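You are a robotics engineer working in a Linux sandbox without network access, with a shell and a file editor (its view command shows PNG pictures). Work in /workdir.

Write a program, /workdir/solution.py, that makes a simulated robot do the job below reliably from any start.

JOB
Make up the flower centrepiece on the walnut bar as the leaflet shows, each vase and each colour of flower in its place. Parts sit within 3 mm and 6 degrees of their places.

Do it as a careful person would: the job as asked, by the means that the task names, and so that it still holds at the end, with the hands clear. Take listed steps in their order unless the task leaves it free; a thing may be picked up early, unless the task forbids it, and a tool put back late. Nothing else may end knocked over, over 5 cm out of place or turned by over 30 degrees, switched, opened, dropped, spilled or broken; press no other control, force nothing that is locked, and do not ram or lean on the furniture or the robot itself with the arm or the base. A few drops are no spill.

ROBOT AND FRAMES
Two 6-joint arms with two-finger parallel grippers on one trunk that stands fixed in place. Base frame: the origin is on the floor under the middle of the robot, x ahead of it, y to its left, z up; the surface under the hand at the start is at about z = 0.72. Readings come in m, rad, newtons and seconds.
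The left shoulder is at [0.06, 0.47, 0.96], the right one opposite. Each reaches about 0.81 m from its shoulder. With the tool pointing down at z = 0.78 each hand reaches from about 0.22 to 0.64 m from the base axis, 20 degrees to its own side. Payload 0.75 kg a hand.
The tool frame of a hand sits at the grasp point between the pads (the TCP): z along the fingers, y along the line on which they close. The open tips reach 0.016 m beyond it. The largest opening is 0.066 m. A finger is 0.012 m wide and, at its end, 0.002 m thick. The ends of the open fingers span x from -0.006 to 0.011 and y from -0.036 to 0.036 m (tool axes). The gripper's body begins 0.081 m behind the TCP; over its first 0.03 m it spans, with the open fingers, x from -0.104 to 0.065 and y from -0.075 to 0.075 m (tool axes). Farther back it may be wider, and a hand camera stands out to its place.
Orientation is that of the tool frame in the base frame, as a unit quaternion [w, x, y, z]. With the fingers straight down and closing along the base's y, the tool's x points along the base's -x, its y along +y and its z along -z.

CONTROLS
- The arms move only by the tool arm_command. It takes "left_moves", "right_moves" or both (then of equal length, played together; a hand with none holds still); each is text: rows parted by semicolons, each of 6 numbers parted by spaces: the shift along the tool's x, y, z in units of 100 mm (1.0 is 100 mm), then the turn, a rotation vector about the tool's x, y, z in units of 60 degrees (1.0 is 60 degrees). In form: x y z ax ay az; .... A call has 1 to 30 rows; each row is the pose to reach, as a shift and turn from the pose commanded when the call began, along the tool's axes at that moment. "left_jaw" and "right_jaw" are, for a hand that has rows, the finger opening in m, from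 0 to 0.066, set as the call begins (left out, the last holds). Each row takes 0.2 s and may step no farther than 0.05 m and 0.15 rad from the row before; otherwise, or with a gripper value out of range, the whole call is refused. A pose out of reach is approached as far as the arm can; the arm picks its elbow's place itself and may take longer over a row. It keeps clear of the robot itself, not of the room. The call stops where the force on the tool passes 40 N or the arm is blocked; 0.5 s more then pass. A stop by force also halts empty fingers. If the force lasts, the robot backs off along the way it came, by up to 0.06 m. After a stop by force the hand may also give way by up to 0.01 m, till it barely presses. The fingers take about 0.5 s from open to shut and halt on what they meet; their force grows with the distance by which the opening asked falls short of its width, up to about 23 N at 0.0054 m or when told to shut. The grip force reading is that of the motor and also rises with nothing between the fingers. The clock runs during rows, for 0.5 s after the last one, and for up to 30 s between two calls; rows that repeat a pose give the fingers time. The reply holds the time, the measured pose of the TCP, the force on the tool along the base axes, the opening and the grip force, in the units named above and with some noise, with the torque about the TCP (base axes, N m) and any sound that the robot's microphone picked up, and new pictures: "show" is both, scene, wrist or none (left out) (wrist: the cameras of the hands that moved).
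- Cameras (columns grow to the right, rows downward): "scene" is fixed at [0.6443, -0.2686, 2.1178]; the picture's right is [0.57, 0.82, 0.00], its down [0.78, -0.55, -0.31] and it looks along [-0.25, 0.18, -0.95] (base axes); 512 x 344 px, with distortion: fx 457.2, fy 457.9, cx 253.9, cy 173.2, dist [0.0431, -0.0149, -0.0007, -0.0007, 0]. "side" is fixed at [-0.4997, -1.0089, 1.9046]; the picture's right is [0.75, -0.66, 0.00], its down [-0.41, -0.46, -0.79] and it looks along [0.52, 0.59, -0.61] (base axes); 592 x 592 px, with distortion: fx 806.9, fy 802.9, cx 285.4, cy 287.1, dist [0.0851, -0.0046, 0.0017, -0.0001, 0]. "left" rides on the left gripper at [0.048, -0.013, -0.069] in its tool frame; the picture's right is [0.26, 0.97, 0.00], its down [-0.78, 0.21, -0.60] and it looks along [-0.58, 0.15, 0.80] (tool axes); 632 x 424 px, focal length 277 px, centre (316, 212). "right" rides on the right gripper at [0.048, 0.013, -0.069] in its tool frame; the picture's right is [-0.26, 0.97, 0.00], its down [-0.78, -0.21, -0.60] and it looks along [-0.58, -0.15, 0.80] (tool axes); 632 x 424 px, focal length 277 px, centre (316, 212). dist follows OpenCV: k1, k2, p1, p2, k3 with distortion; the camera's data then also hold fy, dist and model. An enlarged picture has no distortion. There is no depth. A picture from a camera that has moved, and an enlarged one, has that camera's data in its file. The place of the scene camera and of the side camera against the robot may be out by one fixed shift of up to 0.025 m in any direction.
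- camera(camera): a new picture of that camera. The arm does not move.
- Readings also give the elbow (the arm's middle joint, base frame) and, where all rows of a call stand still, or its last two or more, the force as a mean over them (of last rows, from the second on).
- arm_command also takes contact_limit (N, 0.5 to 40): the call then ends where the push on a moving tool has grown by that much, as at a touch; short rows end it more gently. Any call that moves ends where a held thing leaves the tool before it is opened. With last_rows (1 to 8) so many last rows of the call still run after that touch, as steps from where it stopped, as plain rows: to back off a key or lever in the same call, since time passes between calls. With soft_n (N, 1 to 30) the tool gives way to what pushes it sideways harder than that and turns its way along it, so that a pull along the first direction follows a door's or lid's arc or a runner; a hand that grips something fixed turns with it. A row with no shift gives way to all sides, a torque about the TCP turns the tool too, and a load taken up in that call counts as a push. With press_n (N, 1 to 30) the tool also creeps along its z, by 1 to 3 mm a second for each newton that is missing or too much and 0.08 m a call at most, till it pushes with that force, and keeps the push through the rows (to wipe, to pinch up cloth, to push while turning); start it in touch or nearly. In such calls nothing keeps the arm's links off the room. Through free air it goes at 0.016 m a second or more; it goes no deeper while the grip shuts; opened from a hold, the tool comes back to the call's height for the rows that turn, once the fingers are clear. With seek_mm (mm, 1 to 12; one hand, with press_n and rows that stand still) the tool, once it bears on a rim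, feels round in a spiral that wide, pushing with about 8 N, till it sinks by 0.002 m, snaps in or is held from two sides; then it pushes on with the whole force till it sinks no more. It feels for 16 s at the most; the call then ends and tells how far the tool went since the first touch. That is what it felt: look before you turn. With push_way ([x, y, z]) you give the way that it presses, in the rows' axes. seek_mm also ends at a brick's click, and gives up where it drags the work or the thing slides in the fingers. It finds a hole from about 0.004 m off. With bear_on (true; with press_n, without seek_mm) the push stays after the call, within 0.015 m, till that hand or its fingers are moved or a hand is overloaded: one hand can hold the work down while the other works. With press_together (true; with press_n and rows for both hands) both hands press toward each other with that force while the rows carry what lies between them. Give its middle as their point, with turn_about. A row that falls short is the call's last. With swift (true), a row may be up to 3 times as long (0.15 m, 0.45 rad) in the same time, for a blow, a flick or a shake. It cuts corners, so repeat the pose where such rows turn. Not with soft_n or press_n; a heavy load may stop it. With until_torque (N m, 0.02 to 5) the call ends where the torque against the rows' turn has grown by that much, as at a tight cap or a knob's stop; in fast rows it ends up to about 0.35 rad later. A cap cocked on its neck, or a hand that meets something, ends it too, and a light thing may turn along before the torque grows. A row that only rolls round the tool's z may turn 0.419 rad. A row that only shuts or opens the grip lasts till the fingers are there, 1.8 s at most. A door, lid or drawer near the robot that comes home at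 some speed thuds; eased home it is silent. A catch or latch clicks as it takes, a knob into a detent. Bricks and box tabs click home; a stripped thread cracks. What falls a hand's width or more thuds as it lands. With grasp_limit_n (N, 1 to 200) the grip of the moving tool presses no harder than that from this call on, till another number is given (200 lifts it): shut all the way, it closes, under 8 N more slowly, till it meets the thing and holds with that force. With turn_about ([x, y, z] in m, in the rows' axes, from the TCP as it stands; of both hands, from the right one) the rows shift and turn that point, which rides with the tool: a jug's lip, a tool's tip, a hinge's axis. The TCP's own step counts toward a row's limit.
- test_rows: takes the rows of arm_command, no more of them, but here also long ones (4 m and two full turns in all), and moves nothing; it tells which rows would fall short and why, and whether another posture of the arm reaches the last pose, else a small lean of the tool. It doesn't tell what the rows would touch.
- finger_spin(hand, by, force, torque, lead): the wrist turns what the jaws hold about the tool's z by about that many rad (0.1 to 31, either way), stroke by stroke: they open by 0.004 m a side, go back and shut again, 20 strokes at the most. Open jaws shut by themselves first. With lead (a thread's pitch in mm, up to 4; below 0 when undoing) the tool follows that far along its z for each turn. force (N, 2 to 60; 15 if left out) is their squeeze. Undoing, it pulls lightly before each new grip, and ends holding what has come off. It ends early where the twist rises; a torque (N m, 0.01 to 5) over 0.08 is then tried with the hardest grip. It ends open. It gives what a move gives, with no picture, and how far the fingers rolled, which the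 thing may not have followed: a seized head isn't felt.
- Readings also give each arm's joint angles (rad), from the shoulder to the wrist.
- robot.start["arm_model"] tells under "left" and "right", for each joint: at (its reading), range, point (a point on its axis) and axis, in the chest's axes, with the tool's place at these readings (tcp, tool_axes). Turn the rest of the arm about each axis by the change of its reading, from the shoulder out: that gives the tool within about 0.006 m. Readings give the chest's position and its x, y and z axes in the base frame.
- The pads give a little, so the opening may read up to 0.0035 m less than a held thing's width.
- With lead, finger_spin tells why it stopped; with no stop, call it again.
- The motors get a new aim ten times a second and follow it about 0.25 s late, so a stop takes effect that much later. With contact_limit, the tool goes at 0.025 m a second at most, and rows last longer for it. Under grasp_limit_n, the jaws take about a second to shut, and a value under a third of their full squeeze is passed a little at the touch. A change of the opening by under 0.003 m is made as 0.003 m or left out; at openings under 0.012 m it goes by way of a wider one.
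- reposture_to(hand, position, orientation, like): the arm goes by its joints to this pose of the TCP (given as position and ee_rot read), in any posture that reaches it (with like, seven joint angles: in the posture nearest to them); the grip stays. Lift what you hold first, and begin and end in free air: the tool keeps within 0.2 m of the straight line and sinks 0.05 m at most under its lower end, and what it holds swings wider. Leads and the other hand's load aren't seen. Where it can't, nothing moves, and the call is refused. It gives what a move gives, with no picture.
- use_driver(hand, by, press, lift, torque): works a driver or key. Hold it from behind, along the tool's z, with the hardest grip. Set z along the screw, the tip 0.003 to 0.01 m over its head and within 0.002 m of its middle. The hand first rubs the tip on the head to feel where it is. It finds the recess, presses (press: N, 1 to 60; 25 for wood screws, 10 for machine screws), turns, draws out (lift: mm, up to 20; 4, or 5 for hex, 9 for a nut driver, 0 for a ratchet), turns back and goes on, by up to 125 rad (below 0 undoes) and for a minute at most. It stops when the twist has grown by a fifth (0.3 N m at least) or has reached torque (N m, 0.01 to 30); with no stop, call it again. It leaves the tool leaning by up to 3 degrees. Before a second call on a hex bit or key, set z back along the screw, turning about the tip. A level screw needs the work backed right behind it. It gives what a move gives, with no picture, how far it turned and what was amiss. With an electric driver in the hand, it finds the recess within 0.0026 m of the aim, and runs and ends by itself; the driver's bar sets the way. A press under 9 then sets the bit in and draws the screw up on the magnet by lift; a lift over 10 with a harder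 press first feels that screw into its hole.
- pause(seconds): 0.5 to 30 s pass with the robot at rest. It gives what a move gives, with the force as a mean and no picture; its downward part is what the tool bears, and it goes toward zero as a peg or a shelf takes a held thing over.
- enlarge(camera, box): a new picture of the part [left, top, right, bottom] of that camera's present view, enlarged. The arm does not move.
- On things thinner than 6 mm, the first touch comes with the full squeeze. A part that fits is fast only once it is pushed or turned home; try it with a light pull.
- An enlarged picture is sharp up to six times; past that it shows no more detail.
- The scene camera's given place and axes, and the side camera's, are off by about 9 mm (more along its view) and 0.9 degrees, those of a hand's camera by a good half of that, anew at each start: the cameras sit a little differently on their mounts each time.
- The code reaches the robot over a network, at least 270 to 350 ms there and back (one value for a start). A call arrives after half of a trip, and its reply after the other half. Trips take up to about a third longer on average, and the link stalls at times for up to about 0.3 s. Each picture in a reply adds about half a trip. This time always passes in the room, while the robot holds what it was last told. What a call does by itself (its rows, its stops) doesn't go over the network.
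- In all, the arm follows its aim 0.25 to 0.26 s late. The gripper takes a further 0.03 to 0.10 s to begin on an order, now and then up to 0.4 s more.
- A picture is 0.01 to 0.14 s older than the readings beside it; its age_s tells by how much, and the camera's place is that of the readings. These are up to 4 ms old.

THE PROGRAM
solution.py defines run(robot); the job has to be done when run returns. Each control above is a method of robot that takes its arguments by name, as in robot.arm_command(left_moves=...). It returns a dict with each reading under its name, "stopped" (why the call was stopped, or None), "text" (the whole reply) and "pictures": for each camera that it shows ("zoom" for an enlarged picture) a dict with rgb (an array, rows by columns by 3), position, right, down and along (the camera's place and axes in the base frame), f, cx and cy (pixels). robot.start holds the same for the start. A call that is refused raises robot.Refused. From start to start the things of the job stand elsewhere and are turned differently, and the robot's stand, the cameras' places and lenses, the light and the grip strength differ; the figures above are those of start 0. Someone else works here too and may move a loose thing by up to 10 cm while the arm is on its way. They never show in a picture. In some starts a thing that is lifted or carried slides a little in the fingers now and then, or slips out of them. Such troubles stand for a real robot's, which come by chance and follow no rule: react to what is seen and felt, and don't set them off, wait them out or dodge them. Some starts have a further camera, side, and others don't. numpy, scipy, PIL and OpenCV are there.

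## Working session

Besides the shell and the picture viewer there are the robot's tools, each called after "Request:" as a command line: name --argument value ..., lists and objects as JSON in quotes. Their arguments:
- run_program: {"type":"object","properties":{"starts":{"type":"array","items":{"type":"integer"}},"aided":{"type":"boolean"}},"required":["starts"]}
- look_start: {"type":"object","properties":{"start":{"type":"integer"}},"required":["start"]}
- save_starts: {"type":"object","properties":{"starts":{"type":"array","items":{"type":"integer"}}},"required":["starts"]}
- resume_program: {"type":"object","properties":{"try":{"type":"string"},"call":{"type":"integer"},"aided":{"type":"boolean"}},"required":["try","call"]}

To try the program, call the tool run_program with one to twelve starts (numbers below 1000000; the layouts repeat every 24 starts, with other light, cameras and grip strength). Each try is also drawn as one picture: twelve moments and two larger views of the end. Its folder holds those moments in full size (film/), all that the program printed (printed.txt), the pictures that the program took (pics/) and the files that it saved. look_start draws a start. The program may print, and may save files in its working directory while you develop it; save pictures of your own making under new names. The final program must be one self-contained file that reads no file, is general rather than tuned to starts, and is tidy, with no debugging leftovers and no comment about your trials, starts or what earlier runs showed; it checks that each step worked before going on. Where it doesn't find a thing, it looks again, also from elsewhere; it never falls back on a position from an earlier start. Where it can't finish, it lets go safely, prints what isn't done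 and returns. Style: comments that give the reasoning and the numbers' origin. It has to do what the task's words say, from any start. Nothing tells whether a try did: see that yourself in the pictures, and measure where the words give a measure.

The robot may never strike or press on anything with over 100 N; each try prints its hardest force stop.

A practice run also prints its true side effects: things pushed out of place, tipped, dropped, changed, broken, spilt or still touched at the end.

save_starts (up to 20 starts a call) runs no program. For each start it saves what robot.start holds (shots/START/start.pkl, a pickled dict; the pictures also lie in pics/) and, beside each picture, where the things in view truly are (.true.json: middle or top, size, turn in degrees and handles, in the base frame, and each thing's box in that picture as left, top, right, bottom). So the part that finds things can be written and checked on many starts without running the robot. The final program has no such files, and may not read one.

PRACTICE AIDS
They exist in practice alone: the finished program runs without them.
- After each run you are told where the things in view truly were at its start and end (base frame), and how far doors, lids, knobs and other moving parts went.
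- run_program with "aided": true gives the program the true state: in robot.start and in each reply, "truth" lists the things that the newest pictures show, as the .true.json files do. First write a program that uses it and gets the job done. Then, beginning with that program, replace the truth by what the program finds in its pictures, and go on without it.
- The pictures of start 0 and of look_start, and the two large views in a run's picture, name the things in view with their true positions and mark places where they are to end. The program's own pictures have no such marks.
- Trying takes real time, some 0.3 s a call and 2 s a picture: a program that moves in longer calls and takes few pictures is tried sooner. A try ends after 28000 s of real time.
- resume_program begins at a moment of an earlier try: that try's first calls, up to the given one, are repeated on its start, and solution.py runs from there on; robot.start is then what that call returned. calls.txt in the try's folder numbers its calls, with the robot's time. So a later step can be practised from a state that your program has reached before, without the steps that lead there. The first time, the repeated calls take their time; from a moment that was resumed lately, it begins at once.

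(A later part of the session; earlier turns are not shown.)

```bash
cd /workdir && cat src/a_head.py src/b_arm.py src/c_view.py
```

```text
"""Make up the flower centrepiece on the walnut bar.

The leaflet's steps, in order: three tall vases, four short vases, three candle cups, three
tealights, then the red, the yellow and the white flowers.

The sockets leave half a millimetre of play, far less than the error of the arms' readings, so
the program first calibrates both arms and all cameras on the bar, whose shape is known.  Parts
are found by the scene camera, measured again by the hand that takes them, and watched from the
side by the other hand while they go in.  All lengths are in metres, all angles in radians.
"""
import collections
import copy
import itertools

import cv2
import numpy as np
from scipy.linalg import block_diag
from scipy.spatial.transform import Rotation

UP = np.array([0.0, 0.0, 1.0])
TABLE = 0.72  # the calibration ties the world frame to the table top at this height


class Setback(Exception):
    """A step did not work out; the job looks at the table again and makes a new plan."""


class Replan(Exception):
    """What has just been measured is not as the plan assumed."""


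def unit(v):
    return v / np.maximum(np.linalg.norm(v, axis=-1, keepdims=True), 1e-12)


def norm(v):
    return np.linalg.norm(v, axis=-1)


def turn(axis, angle):
    """Rotation matrices about coordinate axis 0, 1 or 2, for one angle or an array of them."""
    angle = np.asarray(angle, float)
    i, j = (axis + 1) % 3, (axis + 2) % 3
    m = np.zeros(angle.shape + (3, 3))
    m[..., axis, axis] = 1
    m[..., i, i] = m[..., j, j] = np.cos(angle)
    m[..., j, i] = np.sin(angle)
    m[..., i, j] = -m[..., j, i]
    return m


def from_rotvec(v):
    return cv2.Rodrigues(np.asarray(v, float))[0]


def to_rotvec(m):
    return Rotation.from_matrix(m).as_rotvec()


def frame_about(axis):
    """A right-handed frame whose z is the given axis; the identity for an upright one."""
    swing = np.cross(UP, axis)
    if norm(swing) < 1e-9:
        return np.eye(3) if axis[2] > 0 else turn(0, np.pi)
    return from_rotvec(unit(swing) * np.arctan2(norm(swing), axis[2]))


def angle_between(a, b):
    return np.arccos(np.clip(np.sum(unit(a) * unit(b), -1), -1, 1))


def tool_axes(heading, pitch):
    """Fingers down, then raised by pitch toward the heading; the hand's camera is underneath."""
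    return turn(2, heading) @ turn(1, np.pi - np.asarray(pitch))


def bearing_of(v):
    return np.arctan2(v[..., 1], v[..., 0])


def grid(*axes):
    """All combinations of the given values, one to a row."""
    return np.stack(np.meshgrid(*axes, indexing="ij"), -1).reshape(-1, len(axes))


def ring(count):
    a = (np.arange(count) + 0.3) * 2 * np.pi / count
    return np.stack([np.cos(a), np.sin(a), 0 * a], 1)


# ---------------------------------------------------------------------------------- the arms

# Link lengths as robot.start["arm_model"] gives them; the upper arm is cranked by 0.05955.
UPPER, CRANK = np.hypot(0.3, 0.05955), np.arctan2(0.05955, 0.3)
FOREARM, HAND = 0.3, 0.19974
# The joint ranges used: inside the arm's own, and away from the two singular postures
# (elbow stretched at CRANK, wrist straight at 0), where the controller would swing.
JOINT_LOW = np.array([-2.0, -1.5, 0.42, -2.9, 0.18, -2.9])
JOINT_HIGH = np.array([2.0, 1.17, 2.95, 2.9, 2.08, 2.9])
# No joint is ever aimed beyond these, which lie just inside the ranges of the arm's model.
JOINT_ENDS = np.array([[-3.03, -1.8, 0.25, -3.03, -1.8, -3.03], [3.03, 1.21, 3.09, 3.03, 2.18, 3.03]])
# A soft joint comes to rest off its aim: it sags under the weight beyond it, and friction holds it
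# anywhere within a band.  Fitted to the readings, each as a fixed part and a part per metre of lever.
SAG = np.array([[0, 0.0006, 0.0041, 0, 0, 0], [0, 0.0347, 0.016, 0.1035, 0.0735, 0]])
HALF_BAND = np.array([[0.0049, 0.0026, 0, 0.0027, 0.0016, 0.0059], [0, 0.0193, 0.026, 0, 0.0317, 0]])
JAW_MAX = 0.066
# Spread expected of: six joint zeros, the shoulder's place, the camera's place and its aim.
CALIBRATION_SPREAD = np.array([0.012] * 3 + [0.05] * 3 + [0.004] * 3 + [0.006] * 3 + [0.01] * 3)


def links(q):
    """Elbow, wrist and TCP (from the shoulder) and the tool's axes, for one or many postures."""
    waist = turn(2, q[..., 0])
    elbow = (waist @ turn(1, q[..., 1] + CRANK))[..., 2] * UPPER
    forearm = waist @ turn(1, q[..., 1] + q[..., 2])
    wrist = elbow + forearm[..., 2] * FOREARM
    axes = forearm @ turn(2, q[..., 3]) @ turn(1, q[..., 4]) @ turn(2, q[..., 5])
    return elbow, wrist, wrist + axes[..., 2] * HAND, axes


def reach_to(wrist):
    """The first three joints that put the wrist there, elbow up; stretched if it is too far."""
    out = np.hypot(wrist[..., 0], wrist[..., 1])
    cos = np.clip((np.sum(wrist ** 2, -1) - UPPER ** 2 - FOREARM ** 2) / (2 * UPPER * FOREARM), -1, 1)
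    bend = np.arccos(cos)
    lean = np.arctan2(out, wrist[..., 2]) - np.arctan2(FOREARM * np.sin(bend), UPPER + FOREARM * cos)
    return np.stack([bearing_of(wrist), lean - CRANK, bend + CRANK], -1)


def levers(q):
    """The lever that the weight has on each joint in one posture."""
    elbow, wrist, tcp, _ = links(q)
    hand = 0.45 * wrist + 0.55 * tcp
    out = turn(2, q[0])[:, 0]
    rolled = turn(2, q[0]) @ turn(1, q[1] + q[2]) @ turn(2, q[3])
    twist = np.cross(UP, hand - wrist) @ rolled
    return np.array([0, (elbow + wrist + hand) @ out / 2, (hand + 0.6 * wrist - 1.6 * elbow) @ out / 1.3,
                     twist[2], twist[1], 0])


class Arm:
    """One arm.  Poses and postures here are true ones: the readings plus the calibration."""

    def __init__(self, robot, side):
        self.robot, self.side = robot, side
        model = robot.start["arm_model"][side]
        self.mount = np.add(robot.start["chest position"], model["point"][1])
        self.out = 1 if side == "left" else -1  # the sign of y on this arm's side
        self.mirror = np.array([-self.out, 1, 1, -self.out, 1, -self.out], float)
        self.calibration = np.zeros(15)
        self.held = None  # the part in the fingers
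        self.grasp = None  # how it lies there
        self.read(robot.start)
        self.jaw = JAW_MAX
        self.aim = self.joints.copy()  # the joint readings last commanded
        self.aim_known = False
        self.lead = np.zeros(6)  # where the aim lies in each joint's band: -1 to 1
        self.trim = np.zeros((6, 2))  # what has been learned of each joint's sag and band
        self.doubt = np.tile(np.diag([0.004, 0.002]) ** 2, (6, 1, 1))  # and its covariance

    def read(self, reply):
        """Take in the readings.  The joint angles are coarse, so the pose reading refines them."""
        w, x, y, z = reply[self.side + "_ee_rot"]
        axes = Rotation.from_quat([x, y, z, w]).as_matrix()
        q = np.array(reply[self.side + "_joint angles"])[[0, 1, 3, 4, 5, 6]] * self.mirror
        _, _, tcp, turned = links(q + np.vstack([np.zeros(6), 1e-5 * np.eye(6)]))
        # Errors in units of the readings' steadiness: 0.1 mm, 0.7 mrad, and 0.6 mrad a joint.
        error = np.hstack([(tcp + self.mount - reply[self.side + "_position"]) / 1e-4,
                           to_rotvec(turned @ axes.T) / 7e-4])
        slope = (error[1:] - error[0]).T / 1e-5
        self.joints = q - np.linalg.solve(slope.T @ slope + np.eye(6) / 6e-4 ** 2, slope.T @ error[0])
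        self.width = reply[self.side + "_grip_width"]

    @property
    def shoulder(self):
        return self.mount + self.calibration[6:9]

    @property
    def q(self):
        return self.joints + self.calibration[:6]

    def pose(self, q=None):
        _, _, tcp, axes = links(self.q if q is None else q)
        return tcp + self.shoulder, axes

    def hold(self, part):
        """Note how the part lies in the fingers."""
        tcp, axes = self.pose()
        self.held, self.grasp.foot, self.grasp.axis = part, (part.foot - tcp) @ axes, part.axis @ axes

    def carried(self):
        """The held part, brought up to date with the hand's pose."""
        tcp, axes = self.pose()
        self.held.foot, self.held.axis = tcp + axes @ self.grasp.foot, axes @ self.grasp.axis
        return self.held

    def solve(self, tcp, axes):
        """The posture for a pose (or for arrays of poses), with the wrist bent the usual way."""
        first = reach_to(tcp - axes[..., 2] * HAND - self.shoulder)
        m = np.swapaxes(turn(2, first[..., 0]) @ turn(1, first[..., 1] + first[..., 2]), -1, -2) @ axes
        last = [np.arctan2(m[..., 1, 2], m[..., 0, 2]), np.arccos(np.clip(m[..., 2, 2], -1, 1)),
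                np.arctan2(m[..., 2, 1], -m[..., 2, 0])]
        return np.concatenate([first, np.stack(last, -1)], -1)

    def room(self, q):
        """How far the posture is inside the ranges used; below zero it is not to be taken."""
        q = q - self.calibration[:6]
        return np.minimum(q - JOINT_LOW, JOINT_HIGH - q).min(-1)

    def settle_at(self, q):
        """Go to a posture by the one absolute command, after which the aim is known exactly."""
        self.aim = q - self.calibration[:6]
        _, _, tcp, axes = links(self.aim)
        x, y, z, w = Rotation.from_matrix(axes).as_quat()
        self.read(self.robot.reposture_to(
            hand=self.side, position=(tcp + self.mount).tolist(), orientation=[w, x, y, z],
            like=np.insert(self.aim * self.mirror, 2, 0.0).tolist()))
        self.lead, self.aim_known = np.zeros(6), True

    def send(self, aims, jaw=None, **options):
        """Command joint readings, one to a row; steps too long for a row are split."""
        rows = [self.aim]
        for aim in np.clip(aims, *JOINT_ENDS):
            _, _, tcp, axes = links(np.array([rows[-1], aim]))
            count = int(max(norm(tcp[1] - tcp[0]) / 0.042, norm(to_rotvec(axes[0].T @ axes[1])) / 0.125,
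                            abs(aim - rows[-1]).max() / 0.2)) + 1
            rows += list(np.linspace(rows[-1], aim, count + 1)[1:])
        if jaw is not None:
            self.jaw = float(np.clip(jaw, 0, JAW_MAX))
            options[self.side + "_jaw"] = self.jaw
        for first in range(1, len(rows), 30):
            _, _, tcp, axes = links(np.array(rows[first - 1:first + 30]))
            moves = np.hstack([(tcp[1:] - tcp[0]) @ axes[0] / 0.1,
                               to_rotvec(axes[0].T @ axes[1:]) / (np.pi / 3)])
            options[self.side + "_moves"] = ";".join(" ".join("%.6f" % v for v in row) for row in moves)
            reply = self.robot.arm_command(**options)
            self.read(reply)
            self.aim = rows[min(first + 29, len(rows) - 1)]
            if reply["stopped"] or "out of reach" in reply["text"]:
                note("STOP", self.side, reply["text"].splitlines()[-1])  #DBG
                # A stop makes the measured pose the commanded one; a row that fell short leaves
                # the aim where the arm was last able to go.
                self.lead, self.aim_known = np.zeros(6), False
                self.aim = self.joints - (0 if reply["stopped"] else self.give(self.q))
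                raise Setback("the %s arm stopped: %s" % (self.side, reply["stopped"] or "out of reach"))
        return reply

    def give(self, q):
        """By how much the readings will differ from the aim in this posture, with the present lead."""
        lever = levers(q)
        band = HALF_BAND[0] + HALF_BAND[1] * abs(lever) + self.trim[:, 1]
        return SAG[0] + SAG[1] * lever + self.trim[:, 0] - self.lead * band

    def follow(self, path, free=True, **options):
        """Follow postures.  A joint that has to move is led by its friction; one that has not is
        aimed at the middle of its band, where nothing shakes it loose."""
        start = last = self.q
        self.lead, aims = np.zeros(6), []
        for q in path:
            moves = abs(q - last) > 0.0007
            self.lead = np.where(moves, np.sign(q - last), self.lead)
            last = np.where(moves, q, last)
            aims.append(q - self.calibration[:6] - self.give(q))
        reply = self.send(aims, **options)
        self.doubt += np.diag([0.0008, 0.0004]) ** 2 + np.diag([0.008, 0.002]) ** 2 * min(norm(last - start), 1)
        if free:  # nothing was touched, so the miss tells of the joints that moved (a Kalman step)
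            seen = np.stack([abs(self.lead), -self.lead], 1)
            spread = np.einsum("jab,jb->ja", self.doubt, seen)
            gain = spread / (np.sum(spread * seen, 1, keepdims=True) + 0.0018 ** 2)
            self.trim += gain * np.clip(self.q - path[-1], -0.02, 0.02)[:, None]
            self.trim = np.clip(self.trim, [-0.04, -0.003], [0.04, 0.004])
            self.trim[0, 0] = 0  # the waist's axis is upright
            self.doubt -= gain[:, :, None] * spread[:, None]
        return reply

    def line(self, tcp, axes, step):
        """Postures along the straight line from the present pose, slowing down at its end."""
        here, turned = self.pose()
        swing = to_rotvec(turned.T @ axes)
        count = int(max(norm(tcp - here), 0.2 * norm(swing)) / step) + 1
        share = np.r_[np.arange(1, count) / count, 1 - 0.3 / count, 1] if count > 1 else np.ones(1)
        path = self.solve(here + share[:, None] * (tcp - here),
                          turned @ Rotation.from_rotvec(share[:, None] * swing).as_matrix())
        if self.room(path[-1]) < -0.16 or abs(np.diff(np.vstack([self.q, path]), axis=0)).max() > 0.7:
            raise Setback("the %s arm cannot follow the line" % self.side)
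        return list(path)

    def way_back(self, distance):
        """Postures from here on that draw the fingers back along their axis, as far as the arm can."""
        tcp, axes = self.pose()
        path = self.solve(tcp - np.outer(np.linspace(0, distance, 9)[1:], axes[:, 2]), np.broadcast_to(axes, (8, 3, 3)))
        path = np.vstack([self.q, path])
        able = (self.room(path[1:]) > -0.2) & (abs(np.diff(path, axis=0)).max(1) < 0.7)
        return path[:1 + np.cumprod(able).sum()]

    def glide(self, tcp, axes, step=0.008, **options):
        return self.follow(self.line(tcp, axes, step), **options)

    def shifted(self, point, shifts, joints=(1, 1, 1)):
        """Postures that shift a point of the tool (given in its axes) a little, by the chosen ones
        of waist, shoulder and elbow alone.  Every joint moves in small jumps, so the fewer the better."""
        tcp, axes = self.pose(self.q + 1e-4 * np.eye(4, 6, -1))
        places = tcp + axes @ point
        slope = (places[1:] - places[0]).T / 1e-4 * joints
        steps = np.linalg.solve(slope.T @ slope + 0.0005 * np.eye(3), slope.T @ np.transpose(shifts)).T
        return list(self.q + np.pad(steps, ((0, 0), (0, 3))))

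    def home_in(self, tcp, axes, within=0.001, point=np.zeros(3), tries=10):
        """Bring a point of the tool to where it lies at this pose; tells whether that worked.

        within is the miss allowed: one number, or three for outward, sideways and upward.
        """
        goal = tcp + axes @ point
        for left in range(tries, -1, -1):
            here, turned = self.pose()
            miss = goal - here - turned @ point
            off = abs(miss @ turn(2, self.q[0])) > within
            aimed = norm(to_rotvec(turned.T @ axes)) < (0.016 if 2 * left > tries else 0.03)
            if left == 0 or aimed and not off.any():
                return not off.any()
            in_plane = off[0] | off[2]
            self.follow(self.shifted(point, [miss], (off[1], in_plane, in_plane)) if aimed else [self.solve(tcp, axes)])

    def look(self, point=None, size=None):
        """A picture from rest; enlarged to show that much around a point, if one is given."""
        if point is None:
            reply = self.robot.arm_command(**{self.side + "_moves": "0 0 0 0 0 0", "show": "wrist"})
            self.read(reply)
            self.view = View(reply["pictures"][self.side], self)
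            return self.view
        self.read(self.robot.pause(seconds=0.5))
        self.view.joints = self.joints
        box = self.view.at(*self.view.placed(self.calibration)).box_around(point, size)
        return View(self.robot.enlarge(camera=self.side, box=box)["pictures"]["zoom"], self)

    def set_jaw(self, width, **options):
        """Open or shut on the spot; four rows cover the fingers' delay and travel."""
        return self.send([self.aim] * 4, jaw=width, **options)

    def swing(self, start, goal, rise=0.0, count=24):
        """Postures for a long move: the wrist sweeps round the shoulder, with a hump of rise."""
        share = np.linspace(0, 1, count + 1)[1:]
        share = (share ** 2 * (3 - 2 * share))[:, None]
        path = start + share * (goal - start)
        _, wrist, _, _ = links(np.array([start, goal]))
        ends = np.stack([np.hypot(wrist[:, 0], wrist[:, 1]), wrist[:, 2]], 1)
        out, height = (ends[0] + share * (ends[1] - ends[0])).T
        height = height + rise * np.sqrt(np.sin(np.pi * share[:, 0]).clip(0))
        out = np.minimum(out, np.sqrt(np.maximum(max(0.595, norm(wrist).max()) ** 2 - height ** 2, 0.01)))
        path[:, :3] = reach_to(np.stack([out * np.cos(path[:, 0]), out * np.sin(path[:, 0]), height], 1))
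        return path

    def raised(self, q, height):
        """Postures from q straight up to that height of the TCP, drawn in where the reach ends."""
        tcp, axes = self.pose(q)
        lifts = np.linspace(0, max(height - tcp[2], 0), int(max(height - tcp[2], 0) / 0.02) + 2)
        wrist = tcp + lifts[:, None] * UP - axes[:, 2] * HAND - self.shoulder
        most = np.sqrt(max(0.598, norm(wrist[0])) ** 2 - wrist[:, 2] ** 2)
        wrist[:, :2] *= np.minimum(most / norm(wrist[:, :2]), 1)[:, None]
        return self.solve(wrist + axes[:, 2] * HAND + self.shoulder, np.broadcast_to(axes, (len(lifts), 3, 3)))

    def parked(self):
        """Folded beside the shoulder, out of the scene camera's way and the other arm's."""
        return self.solve(self.mount + [0.17, 0.02 * self.out, 0.14], tool_axes(0.1 * self.out, 0.1))


# --------------------------------------------------------------------- pictures and edge fits

# Which side of an edge is the lighter is judged mostly by blue, of which the olive stems have
# less than anything behind them, even the green block.
LIGHTER = np.array([0.15, 0.15, 0.95], np.float32)
NEAR, WIDE = (4, 3, 2, 2), (10, 6, 4, 3, 2, 2)  # reaches in pixels, for a fit that starts 1 mm or 3 mm off


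def firm(spread):
    """The information matrix of unknowns with these spreads."""
    return np.diag(np.asarray(spread, float) ** -2)


class View:
    """A picture with its camera.  For a hand's camera, arm and joints tell where it was."""

    firmness = firm([0.0007] * 3 + [0.002] * 3)  # how well its pose is known after the calibration

    def __init__(self, picture, arm=None):
        self.rgb = np.asarray(picture["rgb"])
        self.eye = np.array(picture["position"], float)
        u, _, vt = np.linalg.svd(np.array([picture["right"], picture["down"], picture["along"]]).T)
        self.axes = u @ vt
        self.focal = np.array([picture["f"], picture.get("fy", picture["f"])], float)
        self.centre = np.array([picture["cx"], picture["cy"]]) - 0.5  # pixel centres are whole
        self.lens = picture.get("dist")
        self.smooth = cv2.GaussianBlur(self.rgb.astype(np.float32), (0, 0), 0.7)
        self.arm = arm
        if arm:
            self.joints, self.width = arm.joints.copy(), arm.width
            _, _, tcp, axes = links(self.joints)
            self.on_tool = axes.T @ (self.eye - tcp - arm.mount), axes.T @ self.axes
            self.eye, self.axes = self.placed(arm.calibration)

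    def placed(self, calibration):
        _, _, tcp, axes = links(self.joints + calibration[:6])
        eye = self.arm.mount + calibration[6:9] + tcp + axes @ (self.on_tool[0] + calibration[9:12])
        return eye, axes @ from_rotvec(calibration[12:]) @ self.on_tool[1]

    def at(self, eye, axes):
        other = copy.copy(self)
        other.eye, other.axes = eye, axes
        return other

    def by_green(self):
        """The same view in greys, the darker the greener: a stem shows even on walnut, grain does not."""
        other = copy.copy(self)
        excess = np.log(self.smooth + 12) @ np.array([-1, 2, -1], np.float32)
        other.smooth = np.dstack([160 * np.exp(-0.25 * np.clip(excess, -0.1, 0.8))] * 3)
        return other

    def nudged(self, x):
        return self.at(self.eye + x[:3], from_rotvec(x[3:6]) @ self.axes)

    def project(self, points):
        d = (points - self.eye) @ self.axes
        p = d[..., :2] / np.maximum(d[..., 2:], 1e-3)
        if self.lens is not None:
            k1, k2, p1, p2 = self.lens[:4]
            r2 = np.minimum(np.sum(p ** 2, -1, keepdims=True), 2.0)
            p = p * (1 + k1 * r2 + k2 * r2 ** 2 + 2 * (p @ [p2, p1])[..., None]) + r2 * [p2, p1]
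        return p * self.focal + self.centre

    def inside(self, pixels, border=3):
        return np.all((pixels > border) & (pixels < np.array(self.rgb.shape[1::-1]) - 1 - border), -1)

    def scale(self, point):
        """Pixels to a metre at that point."""
        return self.focal[0] / max((point - self.eye) @ self.axes[:, 2], 0.03)

    def box_around(self, point, size):
        """The part of the picture that shows a ball of that size; at most six times enlarged."""
        whole = np.array(self.rgb.shape[1::-1])
        half = whole / 2 * np.clip(size * self.scale(point) / whole[1], 1 / 6, 1)
        middle = np.clip(self.project(point), half, whole - half)
        return np.round(np.r_[middle - half, middle + half]).astype(int).tolist()

    def plan(self, xs, ys, z, image=None):
        """The picture as seen from above on the level z; rows run along xs, columns along ys."""
        pixels = self.project(grid(xs, ys, [z])).reshape(len(xs), len(ys), 2)
        return sample(self.smooth if image is None else image, pixels), self.inside(pixels, 1)


def sample(image, pixels):
    """Interpolated values at an array of pixels of any shape."""
    flat = pixels.reshape(-1, 2).astype(np.float32)
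    padded = np.vstack([flat, np.zeros((-len(flat) % 1024, 2), np.float32)]).reshape(-1, 1024, 2)
    values = cv2.remap(image, padded, None, cv2.INTER_LINEAR, borderMode=cv2.BORDER_REPLICATE)
    return values.reshape((-1,) + image.shape[2:])[:len(flat)].reshape(pixels.shape[:-1] + image.shape[2:])


class Outline:
    """Points on a thing's edges.  At each: the edge's direction, the way out of the thing,
    whether the picture gets lighter (+1) or darker (-1) that way or either (0), and whether
    the edge faces the camera."""

    def __init__(self, pieces):
        columns = zip(*[(p, np.broadcast_to(t, p.shape), np.broadcast_to(o, p.shape),
                         np.broadcast_to(s, len(p)), np.broadcast_to(f, len(p))) for p, t, o, s, f in pieces])
        self.points, self.along, self.out, self.step, self.facing = map(np.concatenate, columns)

    def in_picture(self, view):
        pixels = view.project(self.points)
        across = unit((view.project(self.points + 1e-4 * self.along) - pixels)[:, ::-1] * [1, -1])
        outward = np.sum((view.project(self.points + 1e-4 * self.out) - pixels) * across, 1)
        return pixels, across * np.where(outward < 0, -1, 1)[:, None]


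def find_edges(view, pixels, across, step, reach):
    """The best colour edge within reach pixels of each point, and whether there is one."""
    s = np.arange(-reach - 1.5, reach + 1.51, 0.5)
    line = pixels[:, None] + across[:, None] * s[:, None]
    side = across[:, None, ::-1] * [1, -1]
    profile = np.mean([sample(view.smooth, line + k * side) for k in (-1.5, 0, 1.5)], 0)
    change = profile[:, 2:] - profile[:, :-2]
    strength = norm(change) * (step[:, None] * (change @ LIGHTER) >= 0)
    left, middle, right = strength[:, :-2], strength[:, 1:-1], strength[:, 2:]
    s = s[2:-2]
    score = np.sqrt(middle) * (middle > left) * (middle >= right) * np.exp(-0.5 * (s / reach) ** 2)
    best = (np.arange(len(pixels)), score.argmax(1))
    a, b, c = left[best], middle[best], right[best]
    shift = s[best[1]] + np.clip(0.25 * (a - c) / np.minimum(a - 2 * b + c, -1e-6), -0.5, 0.5)
    return pixels + across * shift[:, None], (score[best] > 0) & (b > 2.5)  # grain stays below 2.5


class Sight:
    """One thing in one picture, as a function of the unknowns with the given indices.

    model(x) gives the view and the thing; hidden(points) tells which points are covered.
    """

    def __init__(self, model, unknowns, hidden=None):
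        self.model, self.unknowns, self.hidden = model, list(unknowns), hidden
        self.seen = None

    def match(self, x, reach):
        view, thing = self.model(x)
        outline = thing.outline(view.eye)
        pixels, across = outline.in_picture(view)
        if self.seen is None or self.hidden is None:
            self.seen = ~self.hidden(outline.points) if self.hidden else np.ones(len(pixels), bool)
        self.shown = self.seen & outline.facing & view.inside(pixels)
        edges, found = find_edges(view, pixels, across, outline.step, reach)
        self.used = self.shown & found
        self.edges, self.across = edges[self.used], across[self.used]

    def misses(self, x):
        view, thing = self.model(x)
        return np.sum((view.project(thing.outline(view.eye).points[self.used]) - self.edges) * self.across, 1)

    def agreement(self, x):
        """How many of the points in sight have an edge within a pixel, and how many there are."""
        return int(np.sum(abs(self.misses(x)) < 1.0)), int(self.shown.sum())


def fit(sights, prior, reaches, start=0.0):
    """Pull outlines onto the pictures' edges, which are sought within each of the reaches in turn
    (robust Gauss-Newton; prior is the information matrix of the unknowns, about zero).

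    Neighbouring points share their errors, so each counts as if good to only one pixel.
    Returns the unknowns and their information matrix.
    """
    x = np.zeros(len(prior)) + start
    for reach in reaches:
        linear = []
        for sight in sights:
            if reach:
                sight.match(x, reach)
            miss = sight.misses(x)
            slope = np.zeros((len(miss), len(x)))
            for i in sight.unknowns:
                slope[:, i] = (sight.misses(x + 1e-5 * (np.arange(len(x)) == i)) - miss) / 1e-5
            linear.append((miss, slope))
        miss, slope = map(np.concatenate, zip(*linear))
        step = np.zeros(len(x))
        for softness in (0.5, 0.35, 0.25, 0.25):
            weight = 1 / (1 + ((miss + slope @ step) / (softness * (reach or 2))) ** 2)
            information = slope.T @ (slope * weight[:, None]) + prior
            step = -np.linalg.solve(information, slope.T @ (weight * miss) + prior @ x)
        x += step
    return x, information


def fit_near_or_far(sights, prior):
    """Fit to the nearest edges, which cannot stray, and if few agree, also to those farther off.

    Returns how many points agreed and were shown, the unknowns, and their information matrix.
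    """
    fits = []
    for reaches in (NEAR, WIDE):
        x, information = fit(sights, prior, reaches)
        fits.append((*np.sum([sight.agreement(x) for sight in sights], 0), x, information))
        if fits[-1][0] > 0.9 * fits[-1][1]:
            break
    return max(fits, key=lambda f: f[0])


def edge_directions(view, blur):
    """At each pixel the direction of the edge there, of length 1 at a clear edge and 0 where there
    is none: first with its angle doubled, so that light on dark is the same as dark on light, then
    pointing to the lighter side."""
    picture = np.log(cv2.GaussianBlur(view.smooth, (0, 0), blur) + 20)
    gx, gy = (cv2.Sobel(picture, cv2.CV_32F, *order) / 8 for order in ((1, 0), (0, 1)))
    size = np.sum(gx ** 2 + gy ** 2, -1) + (0.015 / blur) ** 2
    return np.dstack([np.sum(gx ** 2 - gy ** 2, -1) / size, np.sum(2 * gx * gy, -1) / size,
                      gx @ LIGHTER / np.sqrt(size), gy @ LIGHTER / np.sqrt(size)])


def edge_scores(view, directions, outline, keep, shifts):
    """For each shift of an outline, how many of the points to keep lie along an edge."""
    keep = keep & outline.facing
    if not keep.any():
        return np.zeros(len(shifts))
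    (x, y), step = outline.in_picture(view)[1][keep].T, outline.step[keep]
    wanted = np.stack([(x ** 2 - y ** 2) * (step == 0), 2 * x * y * (step == 0), x * step, y * step], 1)
    pixels = view.project(outline.points[keep] + shifts[:, None])
    return np.sum(np.sum(sample(directions, pixels) * wanted, -1) * view.inside(pixels), 1)
```

```bash
cd /workdir && cat src/d_things.py src/e_parts.py src/f_calib.py
```

```text
# ---------------------------------------------------------------------------------- the things

# The bar, measured in enlarged pictures.  Its x runs from the leaflet's left to its right, its
# y away from the robot: seven vase sockets at the back, three cup sockets in front.
BAR_HALF = np.array([0.185, 0.060, 0.015])
BAR_TOP = TABLE + 0.030
SOCKETS = np.array([[0.052 * k, 0.028, 0] for k in range(-3, 4)] + [[0.104 * k, -0.026, 0] for k in (-1, 0, 1)])
SOCKET_RADII = [0.0134] * 7 + [0.0234] * 3


def box_distance(points, middle, axes, half):
    d = abs((points - middle) @ axes) - half
    return norm(np.maximum(d, 0)) + np.minimum(d.max(-1), 0)


class Bar:
    def __init__(self, x, y, yaw, filled=()):
        self.place = np.array([x, y, yaw], float)
        self.axes = turn(2, yaw)
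        self.top = np.array([x, y, BAR_TOP])
        self.ahead = yaw + np.pi / 2  # the bearing from its front to its back
        self.filled = filled  # sockets with a part in them, whose rims say nothing

    def moved(self, x):
        return Bar(*(self.place + x), self.filled)

    def socket(self, index):
        return self.top + self.axes @ SOCKETS[index]

    def outline(self, eye):
        pieces = []
        for index, radius in enumerate(SOCKET_RADII):
            out = ring(28 if index < 7 else 40) @ self.axes.T
            pieces.append((self.socket(index) + radius * out, out[:, [1, 0, 2]] * [-1, 1, 0], out,
                           1, index not in self.filled))
        for i, count in ((0, 22), (1, 64)):
            along = self.axes[:, 1 - i]
            run = np.linspace(-0.96, 0.96, count)[:, None] * BAR_HALF[1 - i] * along
            for out in (self.axes[:, i], -self.axes[:, i]):
                middle = self.top + BAR_HALF[i] * out
                # Where the side is in view, the top's edge lies between two faces of walnut and
                # the lighter table begins at the foot; elsewhere it begins at the top's edge.
                in_view = unit(eye - middle) @ out
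                pieces.append((middle + run, along, out, int(in_view < 0), True))
                pieces.append((middle + run - 2 * BAR_HALF[2] * UP, along, out, 1, in_view > 0.06))
        return Outline(pieces)

    def distance(self, points):
        return box_distance(points, self.top - BAR_HALF[2] * UP, self.axes, BAR_HALF)

    def probes(self, gap):
        """Pairs of points astride the edges, the first of each on the lighter side."""
        outline = self.outline(self.top + UP)
        points, out = outline.points[outline.facing][::2], outline.out[outline.facing][::2]
        return points + gap * out, points - gap * out


def lightness(view, blur):
    return np.log(cv2.GaussianBlur(view.rgb[..., 1].astype(np.float32), (0, 0), blur) + 10)


def spot_bar(view, filled=()):
    """Search the whole table for the bar: dark sockets in a slab that is darker than the table."""
    xs, ys = np.arange(0.15, 0.95, 0.002), np.arange(-0.6, 0.6, 0.002)
    picture, _ = view.plan(xs, ys, BAR_TOP, lightness(view, 0.7))
    slopes = [cv2.Sobel(picture, cv2.CV_32F, *order) / 8 for order in ((0, 1), (1, 0))]
    size = np.hypot(*slopes) + 0.03  # edges count by their direction, hardly by their contrast
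    best = (-1.0, None)
    for yaw in np.radians(np.arange(-130, -49, 2)):
        outline = Bar(0, 0, yaw, filled).outline(UP * 2)
        keep = outline.facing
        cells = np.round(outline.points[keep, :2] / 0.002).astype(int) + 100
        score = 0
        for i in (0, 1):
            kernel = np.zeros((201, 201), np.float32)
            np.add.at(kernel, tuple(cells.T), outline.out[keep, i] / keep.sum())
            score = score + cv2.filter2D(slopes[i] / size, -1, kernel, borderType=cv2.BORDER_CONSTANT)
        row, column = np.unravel_index(score.argmax(), score.shape)
        if score.max() > best[0]:
            best = (score.max(), Bar(xs[row], ys[column], yaw, filled))
    note("spot_bar", best[0], best[1].place)  #DBG
    return best[1] if best[0] > 0.25 else None


def first_aim(view, bar, hidden):
    """A rough camera correction for an uncalibrated hand: slide the bar's pattern over the picture.

    The range covers 6 degrees of wrist error together with the scene camera's 35 mm.
    """
    picture = lightness(view, 1.5)
    light, dark = bar.probes(0.004)
    shifts = grid(*[np.arange(-72, 73, 3)] * 2)[:, None]
    open_air = (~hidden).astype(np.float32)
    best = (-np.inf,)
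    for rise, roll in grid([-0.03, -0.015, 0, 0.015, 0.03], np.radians(np.arange(-8, 9, 2))):
        trial = view.nudged(np.r_[0, 0, rise, 0, 0, roll])
        a, b = trial.project(light) + shifts, trial.project(dark) + shifts
        contrast = np.clip(sample(picture, a) - sample(picture, b), -0.25, 0.25)
        score = np.sum(contrast * sample(open_air, b) * view.inside(b), 1)
        if score.max() > best[0]:
            best = (score.max(), trial.project(dark) + shifts[score.argmax()])
    x, keep = np.zeros(6), view.inside(best[1])
    for _ in range(4):
        trials = [view.nudged(x + d).project(dark[keep]).ravel() for d in np.vstack([np.zeros(6), 1e-5 * np.eye(6)])]
        slope = (np.array(trials[1:]) - trials[0]).T / 1e-5
        hold = np.diag([1e5] * 3 + [1e3] * 3)
        x += np.linalg.solve(slope.T @ slope + hold, slope.T @ (best[1][keep].ravel() - trials[0]) - hold @ x)
    return x


# Each kind of part as fitted to pictures from two sides: its radius, its height, the radius of
# its mouth, and the height of the chamfer round its foot.
SHAPES = {"tall": (0.013, 0.105, 0.009, 0.0), "short": (0.013, 0.075, 0.009, 0.0),
          "cup": (0.023, 0.0347, 0.0202, 0.0017), "tealight": (0.0191, 0.0162, 0.0, 0.0),
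          "flower": (0.002, 0.134, 0.0, 0.0)}
HEAD_RADIUS, HEAD_HEIGHT = 0.021, 0.014
HEART_RADIUS, HEART_HEIGHT = 0.0057, 0.130
BLOCK_TOP, BLOCK_FLOOR = TABLE + 0.040, TABLE + 0.008  # the flowers' block and the bottom of its holes
# The leaflet's steps: the kind of part, its colour, and the sockets that it goes to.
STEPS = [("tall", None, (1, 3, 5)), ("short", None, (0, 2, 4, 6)), ("cup", None, (7, 8, 9)),
         ("tealight", None, (7, 8, 9)), ("flower", "red", (3, 1, 5)), ("flower", "yellow", (0, 6)),
         ("flower", "white", (2, 4))]


def missing(parts):
    """The kinds and colours of which the leaflet needs more than these parts."""
    have = collections.Counter((part.kind, part.colour) for part in parts)
    return [(kind, colour) for kind, colour, places in STEPS if have[kind, colour] < len(places)]


def cylinder_distance(points, foot, axis, radius, low, high):
    along = (points - foot) @ axis
    out = np.sqrt(np.maximum(np.sum((points - foot) ** 2, -1) - along ** 2, 0)) - radius
    beyond = np.maximum(low - along, along - high)
    return np.hypot(np.maximum(out, 0), np.maximum(beyond, 0)) + np.minimum(np.maximum(out, beyond), 0)


class Part:
    """A vase, cup, tealight or flower: a cylinder from its foot along its axis."""

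    def __init__(self, kind, foot, axis=UP, colour=None):
        self.kind, self.colour, self.name = kind, colour, object()
        self.foot, self.axis = np.array(foot, float), np.array(axis, float)
        self.radius, self.height, self.mouth, self.chamfer = SHAPES[kind]
        self.sunk = 0.0  # how much of its lower end is out of sight in a hole
        self.place = None  # the socket that it stands in or over, once it is put there
        self.seated = False  # whether it was seen to sit there as it should
        self.lost = False  # whether it has turned out not to be where it is noted
        self.stray = False  # whether it has fallen, so that only the hands can measure it

    @property
    def top(self):
        return self.foot + self.height * self.axis

    @property
    def middle(self):
        return self.foot + self.height / 2 * self.axis

    def way_out(self):
        """The shift that takes it out of its hole, or off what it lies on."""
        return (self.sunk + 0.013) * (self.axis if self.sunk else UP)

    def at(self, foot, axis):
        other = copy.copy(self)
        other.foot, other.axis = foot, axis
        return other

    def tipped(self, angles, height):
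        """Tipped by two small angles about the point at that height of its axis."""
        axis = unit(self.axis + frame_about(self.axis)[:, :2] @ angles)
        return self.at(self.foot + (self.axis - axis) * height, axis)

    def moved(self, x):
        """Shifted by x[:3], and tipped about its middle by x[3:5]."""
        return self.at(self.foot + x[:3], self.axis).tipped(x[3:5], self.height / 2)

    def distance(self, points):
        d = cylinder_distance(points, self.foot, self.axis, self.radius, 0, self.height)
        if self.kind == "flower":
            d = np.minimum(d, cylinder_distance(points, self.foot, self.axis, HEAD_RADIUS,
                                                self.height - HEAD_HEIGHT, self.height))
        return d

    def outline(self, eye):
        flower = self.kind == "flower"
        offset = eye - self.foot
        rise = offset @ self.axis
        toward = unit(offset - rise * self.axis)
        side, away = np.cross(self.axis, toward), max(offset @ toward, 1e-4)
        cos, above = min(self.radius / away, 1.0), (rise - self.height) / away
        heights = np.arange(0.003, self.height - (0.019 if flower else 0.002), 0.002)
        shown = (heights > self.sunk + 0.002) & (cos < 0.7)
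        if flower:
            depth = self.height - HEAD_HEIGHT - heights  # under the head, whose rim hides what is behind it
            shown &= depth * (away - HEAD_RADIUS) > (rise - self.height + HEAD_HEIGHT) * HEAD_RADIUS
        pieces = []
        for sign in (1, -1):
            out = cos * toward + sign * np.sqrt(1 - cos ** 2) * side
            pieces.append((self.foot + self.radius * out + heights[:, None] * self.axis, self.axis, out, int(flower), shown))
        if flower:  # the stem's round end, and the heart, a ball flattened to 0.68
            for height, radius, flat, count in ((self.radius, self.radius, 1.0, 12), (HEART_HEIGHT, HEART_RADIUS, 0.68, 44)):
                squash = np.eye(3) + (flat - 1) * np.outer(self.axis, self.axis)
                up = unit(np.cross(np.linalg.solve(squash, offset - height * self.axis), side))
                out = ring(count) @ np.array([side, up, 0 * up])
                along = ring(count) @ np.array([up, -side, 0 * up]) @ squash
                if flat == 1:
                    shown = (out @ up < 0) & (self.sunk == 0)
                else:  # from low down the petals cover its lower half
                    shown = (above > 0.6) | (above > 0.15) & (out @ up > 0.3)
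                pieces.append((self.foot + height * self.axis + radius * out @ squash, along, out, int(flat == 1), shown))
            return Outline(pieces)
        out = ring(int(self.radius / 0.0004)) @ np.array([toward, side, self.axis])
        along, near = np.cross(self.axis, out), out @ toward > cos + 0.15
        pieces.append((self.foot + self.radius * out + self.chamfer * self.axis, along, out,
                       0, (near | (rise < 0)) & (self.sunk == 0)))
        vase = self.kind in ("tall", "short")  # whose top does not stand out against its near side
        pieces.append((self.top + (self.radius - 0.0002) * out - 0.0002 * self.axis, along, out,
                       0, ~near | (above > 0.2 and not vase) if above > 0 else near))
        if vase:
            pieces.append((self.top + self.mouth * out, along, out, 0, above > 0.3))
        elif self.kind == "cup":  # its rounded rim ends inside 0.9 mm down, and it has a seam 8.4 mm down
            pieces.append((self.top + self.mouth * out - 0.0009 * self.axis, along, out,
                           0, (out @ toward < -0.4) & (above > 0.15)))
            pieces.append((self.top + self.radius * out - 0.0084 * self.axis, along, out, 0, out @ toward > cos + 0.35))
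        return Outline(pieces)


class Box:
    def __init__(self, middle, axes, half):
        self.middle, self.axes, self.half = np.array(middle), axes, np.array(half)

    def distance(self, points):
        return box_distance(points, self.middle, self.axes, self.half)

    def corners(self):
        return self.middle + grid([-1, 1], [-1, 1], [-1, 1]) * self.half @ self.axes.T


# The gripper behind its fingers, in tool axes (middle, half size), measured in the other hand's
# pictures: the fingers' rail, the camera, the bracket on the other side, and the wrist.
HAND_BOXES = [([0.0025, 0, -0.087], [0.0225, 0.075, 0.019]), ([0.050, 0, -0.083], [0.015, 0.027, 0.020]),
              ([-0.06, 0, -0.112], [0.06, 0.025, 0.026]), ([0, 0, -0.17], [0.035, 0.04, 0.065])]
FINGER_TIP, FINGER_MIDDLE = 0.016, 0.0035  # where the fingers end along z, and where they lie along x


def finger_section(back):
    """Half the width and the thickness of a finger, that far back from its tip."""
    return np.minimum(0.005 + 0.42 * back, 0.031), np.minimum(0.002 + 0.39 * back, 0.026)


class Hand:
    """A gripper as something that stands in the way."""

    def __init__(self, tcp, axes, width, margin=0.0, boxes=HAND_BOXES):
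        self.tcp, self.axes, self.width, self.margin, self.boxes = tcp, axes, width, margin, boxes

    def distance(self, points):
        p = (points - self.tcp) @ self.axes
        back, y = FINGER_TIP - p[..., 2], abs(p[..., 1]) - self.width / 2
        half, thick = finger_section(back)
        x = abs(p[..., 0] - FINGER_MIDDLE)
        d = np.max([-back, back - 0.084, -y, 0.93 * (y - thick), 0.93 * (x - half)], 0)
        for middle, size in self.boxes:
            d = np.minimum(d, box_distance(p, middle, np.eye(3), size) - self.margin)
        return d


def hand_points(width):
    """Points over the gripper's surface in tool axes, closest together near the finger tips."""
    points = []
    for back in (0, 0.004, 0.008, 0.013, 0.019, 0.026, 0.034, 0.043, 0.053, 0.063, 0.073, 0.083):
        half, thick = finger_section(back)
        section = grid(FINGER_MIDDLE + np.linspace(-half, half, 3 if back < 0.02 else 5),
                       [width / 2, width / 2 + thick], [FINGER_TIP - back])
        points += [section, section * [1, -1, 1]]
    for middle, size in HAND_BOXES:
        cells = grid(*[np.linspace(-1, 1, int(2 * s / 0.02) + 2) for s in size])
        points.append(middle + cells[abs(cells).max(1) == 1] * size)
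    return np.vstack(points)


def nearest(solids, points):
    return np.min([solid.distance(points) for solid in solids], 0)


def shadow(eye, solids, margin=0.002):
    """A test for points that the solids hide from the eye."""
    def hidden(points):
        ray, middle = eye - points, points.mean(0)
        steps = np.minimum(np.arange(0.002, 0.45, 0.004), norm(ray)[:, None] - 0.02)
        probes = points[:, None] + unit(ray)[:, None] * steps[..., None]
        line, spread = np.linspace(middle, eye, 40), norm(points - middle).max() + 0.012
        near = [solid for solid in solids if solid.distance(line).min() < spread]
        return nearest(near, probes).min(1) < margin if near else np.zeros(len(points), bool)
    return hidden


def finger_mask(view, margin):
    """The pixels of a hand's picture that its own fingers cover."""
    mask = np.zeros(view.rgb.shape[:2], np.uint8)
    tcp, axes = view.arm.pose(view.joints + view.arm.calibration[:6])
    for sign in (1, -1):
        points = hand_points(view.width)[:200]
        points = tcp + points[(points[:, 1] * sign > 0) & (points[:, 2] > -0.06)] @ axes.T
        pixels = view.project(points[(points - view.eye) @ view.axes[:, 2] > 0.004])
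        hull = cv2.convexHull(np.clip(pixels, -5000, 5000).astype(np.int32))
        cv2.fillConvexPoly(mask, hull, 1)
        cv2.polylines(mask, [hull], True, 1, 2 * margin)
    return mask > 0


# -------------------------------------------------------------------------------- calibration

CAMERA_IN_TOOL = np.array([0.048, 0, -0.069])
FREE_CAMERA = firm([0.03] * 3 + [0.1] * 3)  # a prior that leaves a camera's pose to the picture


def camera_ahead(arm, q):
    """Where the hand's camera would be in these postures, and which way it would look."""
    tcp, axes = arm.pose(q)
    return tcp + axes @ (CAMERA_IN_TOOL - [0, 0.013 * arm.out, 0]), axes @ unit(np.array([-0.58, 0.15 * arm.out, 0.80]))


def calibration_postures(arm, bar, count):
    """Postures high over everything from which the bar is in full view, as unlike as possible.

    The first looks straight at the bar with the fingers down, which is the easiest to recognise.
    """
    chance = np.random.default_rng(0)
    tcp = bar.top + chance.uniform([-0.36, -0.3, 0.185], [0.0, 0.3, 0.30], (6000, 3))
    bearing = bearing_of(bar.top - tcp)
    axes = tool_axes(bearing + chance.uniform(-1.3, 1.3, 6000), chance.uniform(-0.45, 0.65, 6000))
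    q = arm.solve(tcp, axes @ turn(0, chance.uniform(-0.4, 0.4, 6000)))
    eye, ahead = camera_ahead(arm, q)
    off_centre = angle_between(bar.top - eye, ahead)
    # The fingers cover the far half of the picture, so the bar has to lie on the near side.
    near_side = np.einsum("ni,nij->nj", unit(bar.top - eye), arm.pose(q)[1])[:, 0] > -0.5
    good = (arm.room(q) > 0.1) & (off_centre < 0.55) & near_side & (norm(bar.top - eye) < 0.42)
    good &= (abs(q[:, 3]) < 1.3) & (abs(q[:, 5]) < 2.0) & (arm.pose(q)[0][:, 1] * arm.out > -0.15)
    q, ease = q[good], (off_centre + angle_between(axes[..., 2], -UP) + 2 * norm(bar.top - eye))[good]
    chosen = [q[ease.argmin()]]
    while len(chosen) < count:
        chosen.append(q[np.min([norm((q - c) * [3, 2, 1.5, 1, 1.5, 0.7]) for c in chosen], 0).argmax()])
    route = chosen[:1]
    rest = chosen[1:]
    while rest:
        route.append(rest.pop(int(np.argmin([norm(c - route[-1]) for c in rest]))))
    return route


class Calibration:
    """Both arms' calibrations (15 numbers each) and the bar's place (3), fitted to pictures of the bar."""

    def __init__(self, arms, bar):
        self.arms, self.first_guess = arms, bar
        self.x, self.sights = np.zeros(33), []

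    @property
    def bar(self):
        return self.first_guess.moved(self.x[30:])

    def add(self, view, hidden=None):
        """Match the bar with the camera's pose left free, and keep the picture if that works."""
        bar, mask = self.bar, finger_mask(view, 14)
        covered = mask.astype(np.float32)
        for search in (False, True):
            start = view.nudged(first_aim(view, bar, mask)) if search else view
            sight = Sight(lambda x: (start.nudged(x), bar), range(6),
                          hidden or (lambda points: sample(covered, start.project(points)) > 0))
            x, _ = fit([sight], FREE_CAMERA, (8, 6, 4, 3, 2, 2))
            agreed, shown = sight.agreement(x)
            note("lock", view.arm.side, search, agreed, shown, x)  #DBG
            if agreed > max(120, 0.68 * shown):
                own = 15 * self.arms.index(view.arm) + np.arange(15)
                sight.model = lambda x: (view.at(*view.placed(x[own])), self.first_guess.moved(x[30:]))
                sight.unknowns = list(own) + [30, 31, 32]
                self.sights.append(sight)
                self.adjust((0, 0))
                return True
        return False

    def adjust(self, reaches):
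        prior = firm(np.r_[CALIBRATION_SPREAD, CALIBRATION_SPREAD, 0.02, 0.02, 0.03])
        self.x, _ = fit(self.sights, prior, reaches, self.x)
        for i, arm in enumerate(self.arms):
            arm.calibration = self.x[15 * i:15 * i + 15]

    def settle(self):
        """Match all pictures anew; returns the bar's true place."""
        self.adjust((0, 2, 2))
        agreed, shown = np.sum([sight.agreement(self.x) for sight in self.sights], 0)
        note("calibrated", agreed, shown, np.median(abs(np.concatenate([s.misses(self.x) for s in self.sights]))), (1000 * self.x).round())  #DBG
        if agreed < 0.6 * shown:
            raise Setback("the pictures of the bar do not agree")
        return self.bar

    def from_above(self):
        """Show the bar to each hand from postures that are safe while nothing else is known."""
        for arm in self.arms:
            kept = 0
            for q in calibration_postures(arm, self.bar, 9):
                arm.follow(arm.swing(arm.q, q, count=int(abs(q - arm.q).max() / 0.15) + 3))
                kept += self.add(arm.look())
            arm.follow(arm.swing(arm.q, arm.parked()))
            if kept < 6:
                raise Setback("too few pictures of the bar to calibrate on")
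        return self.settle()
```

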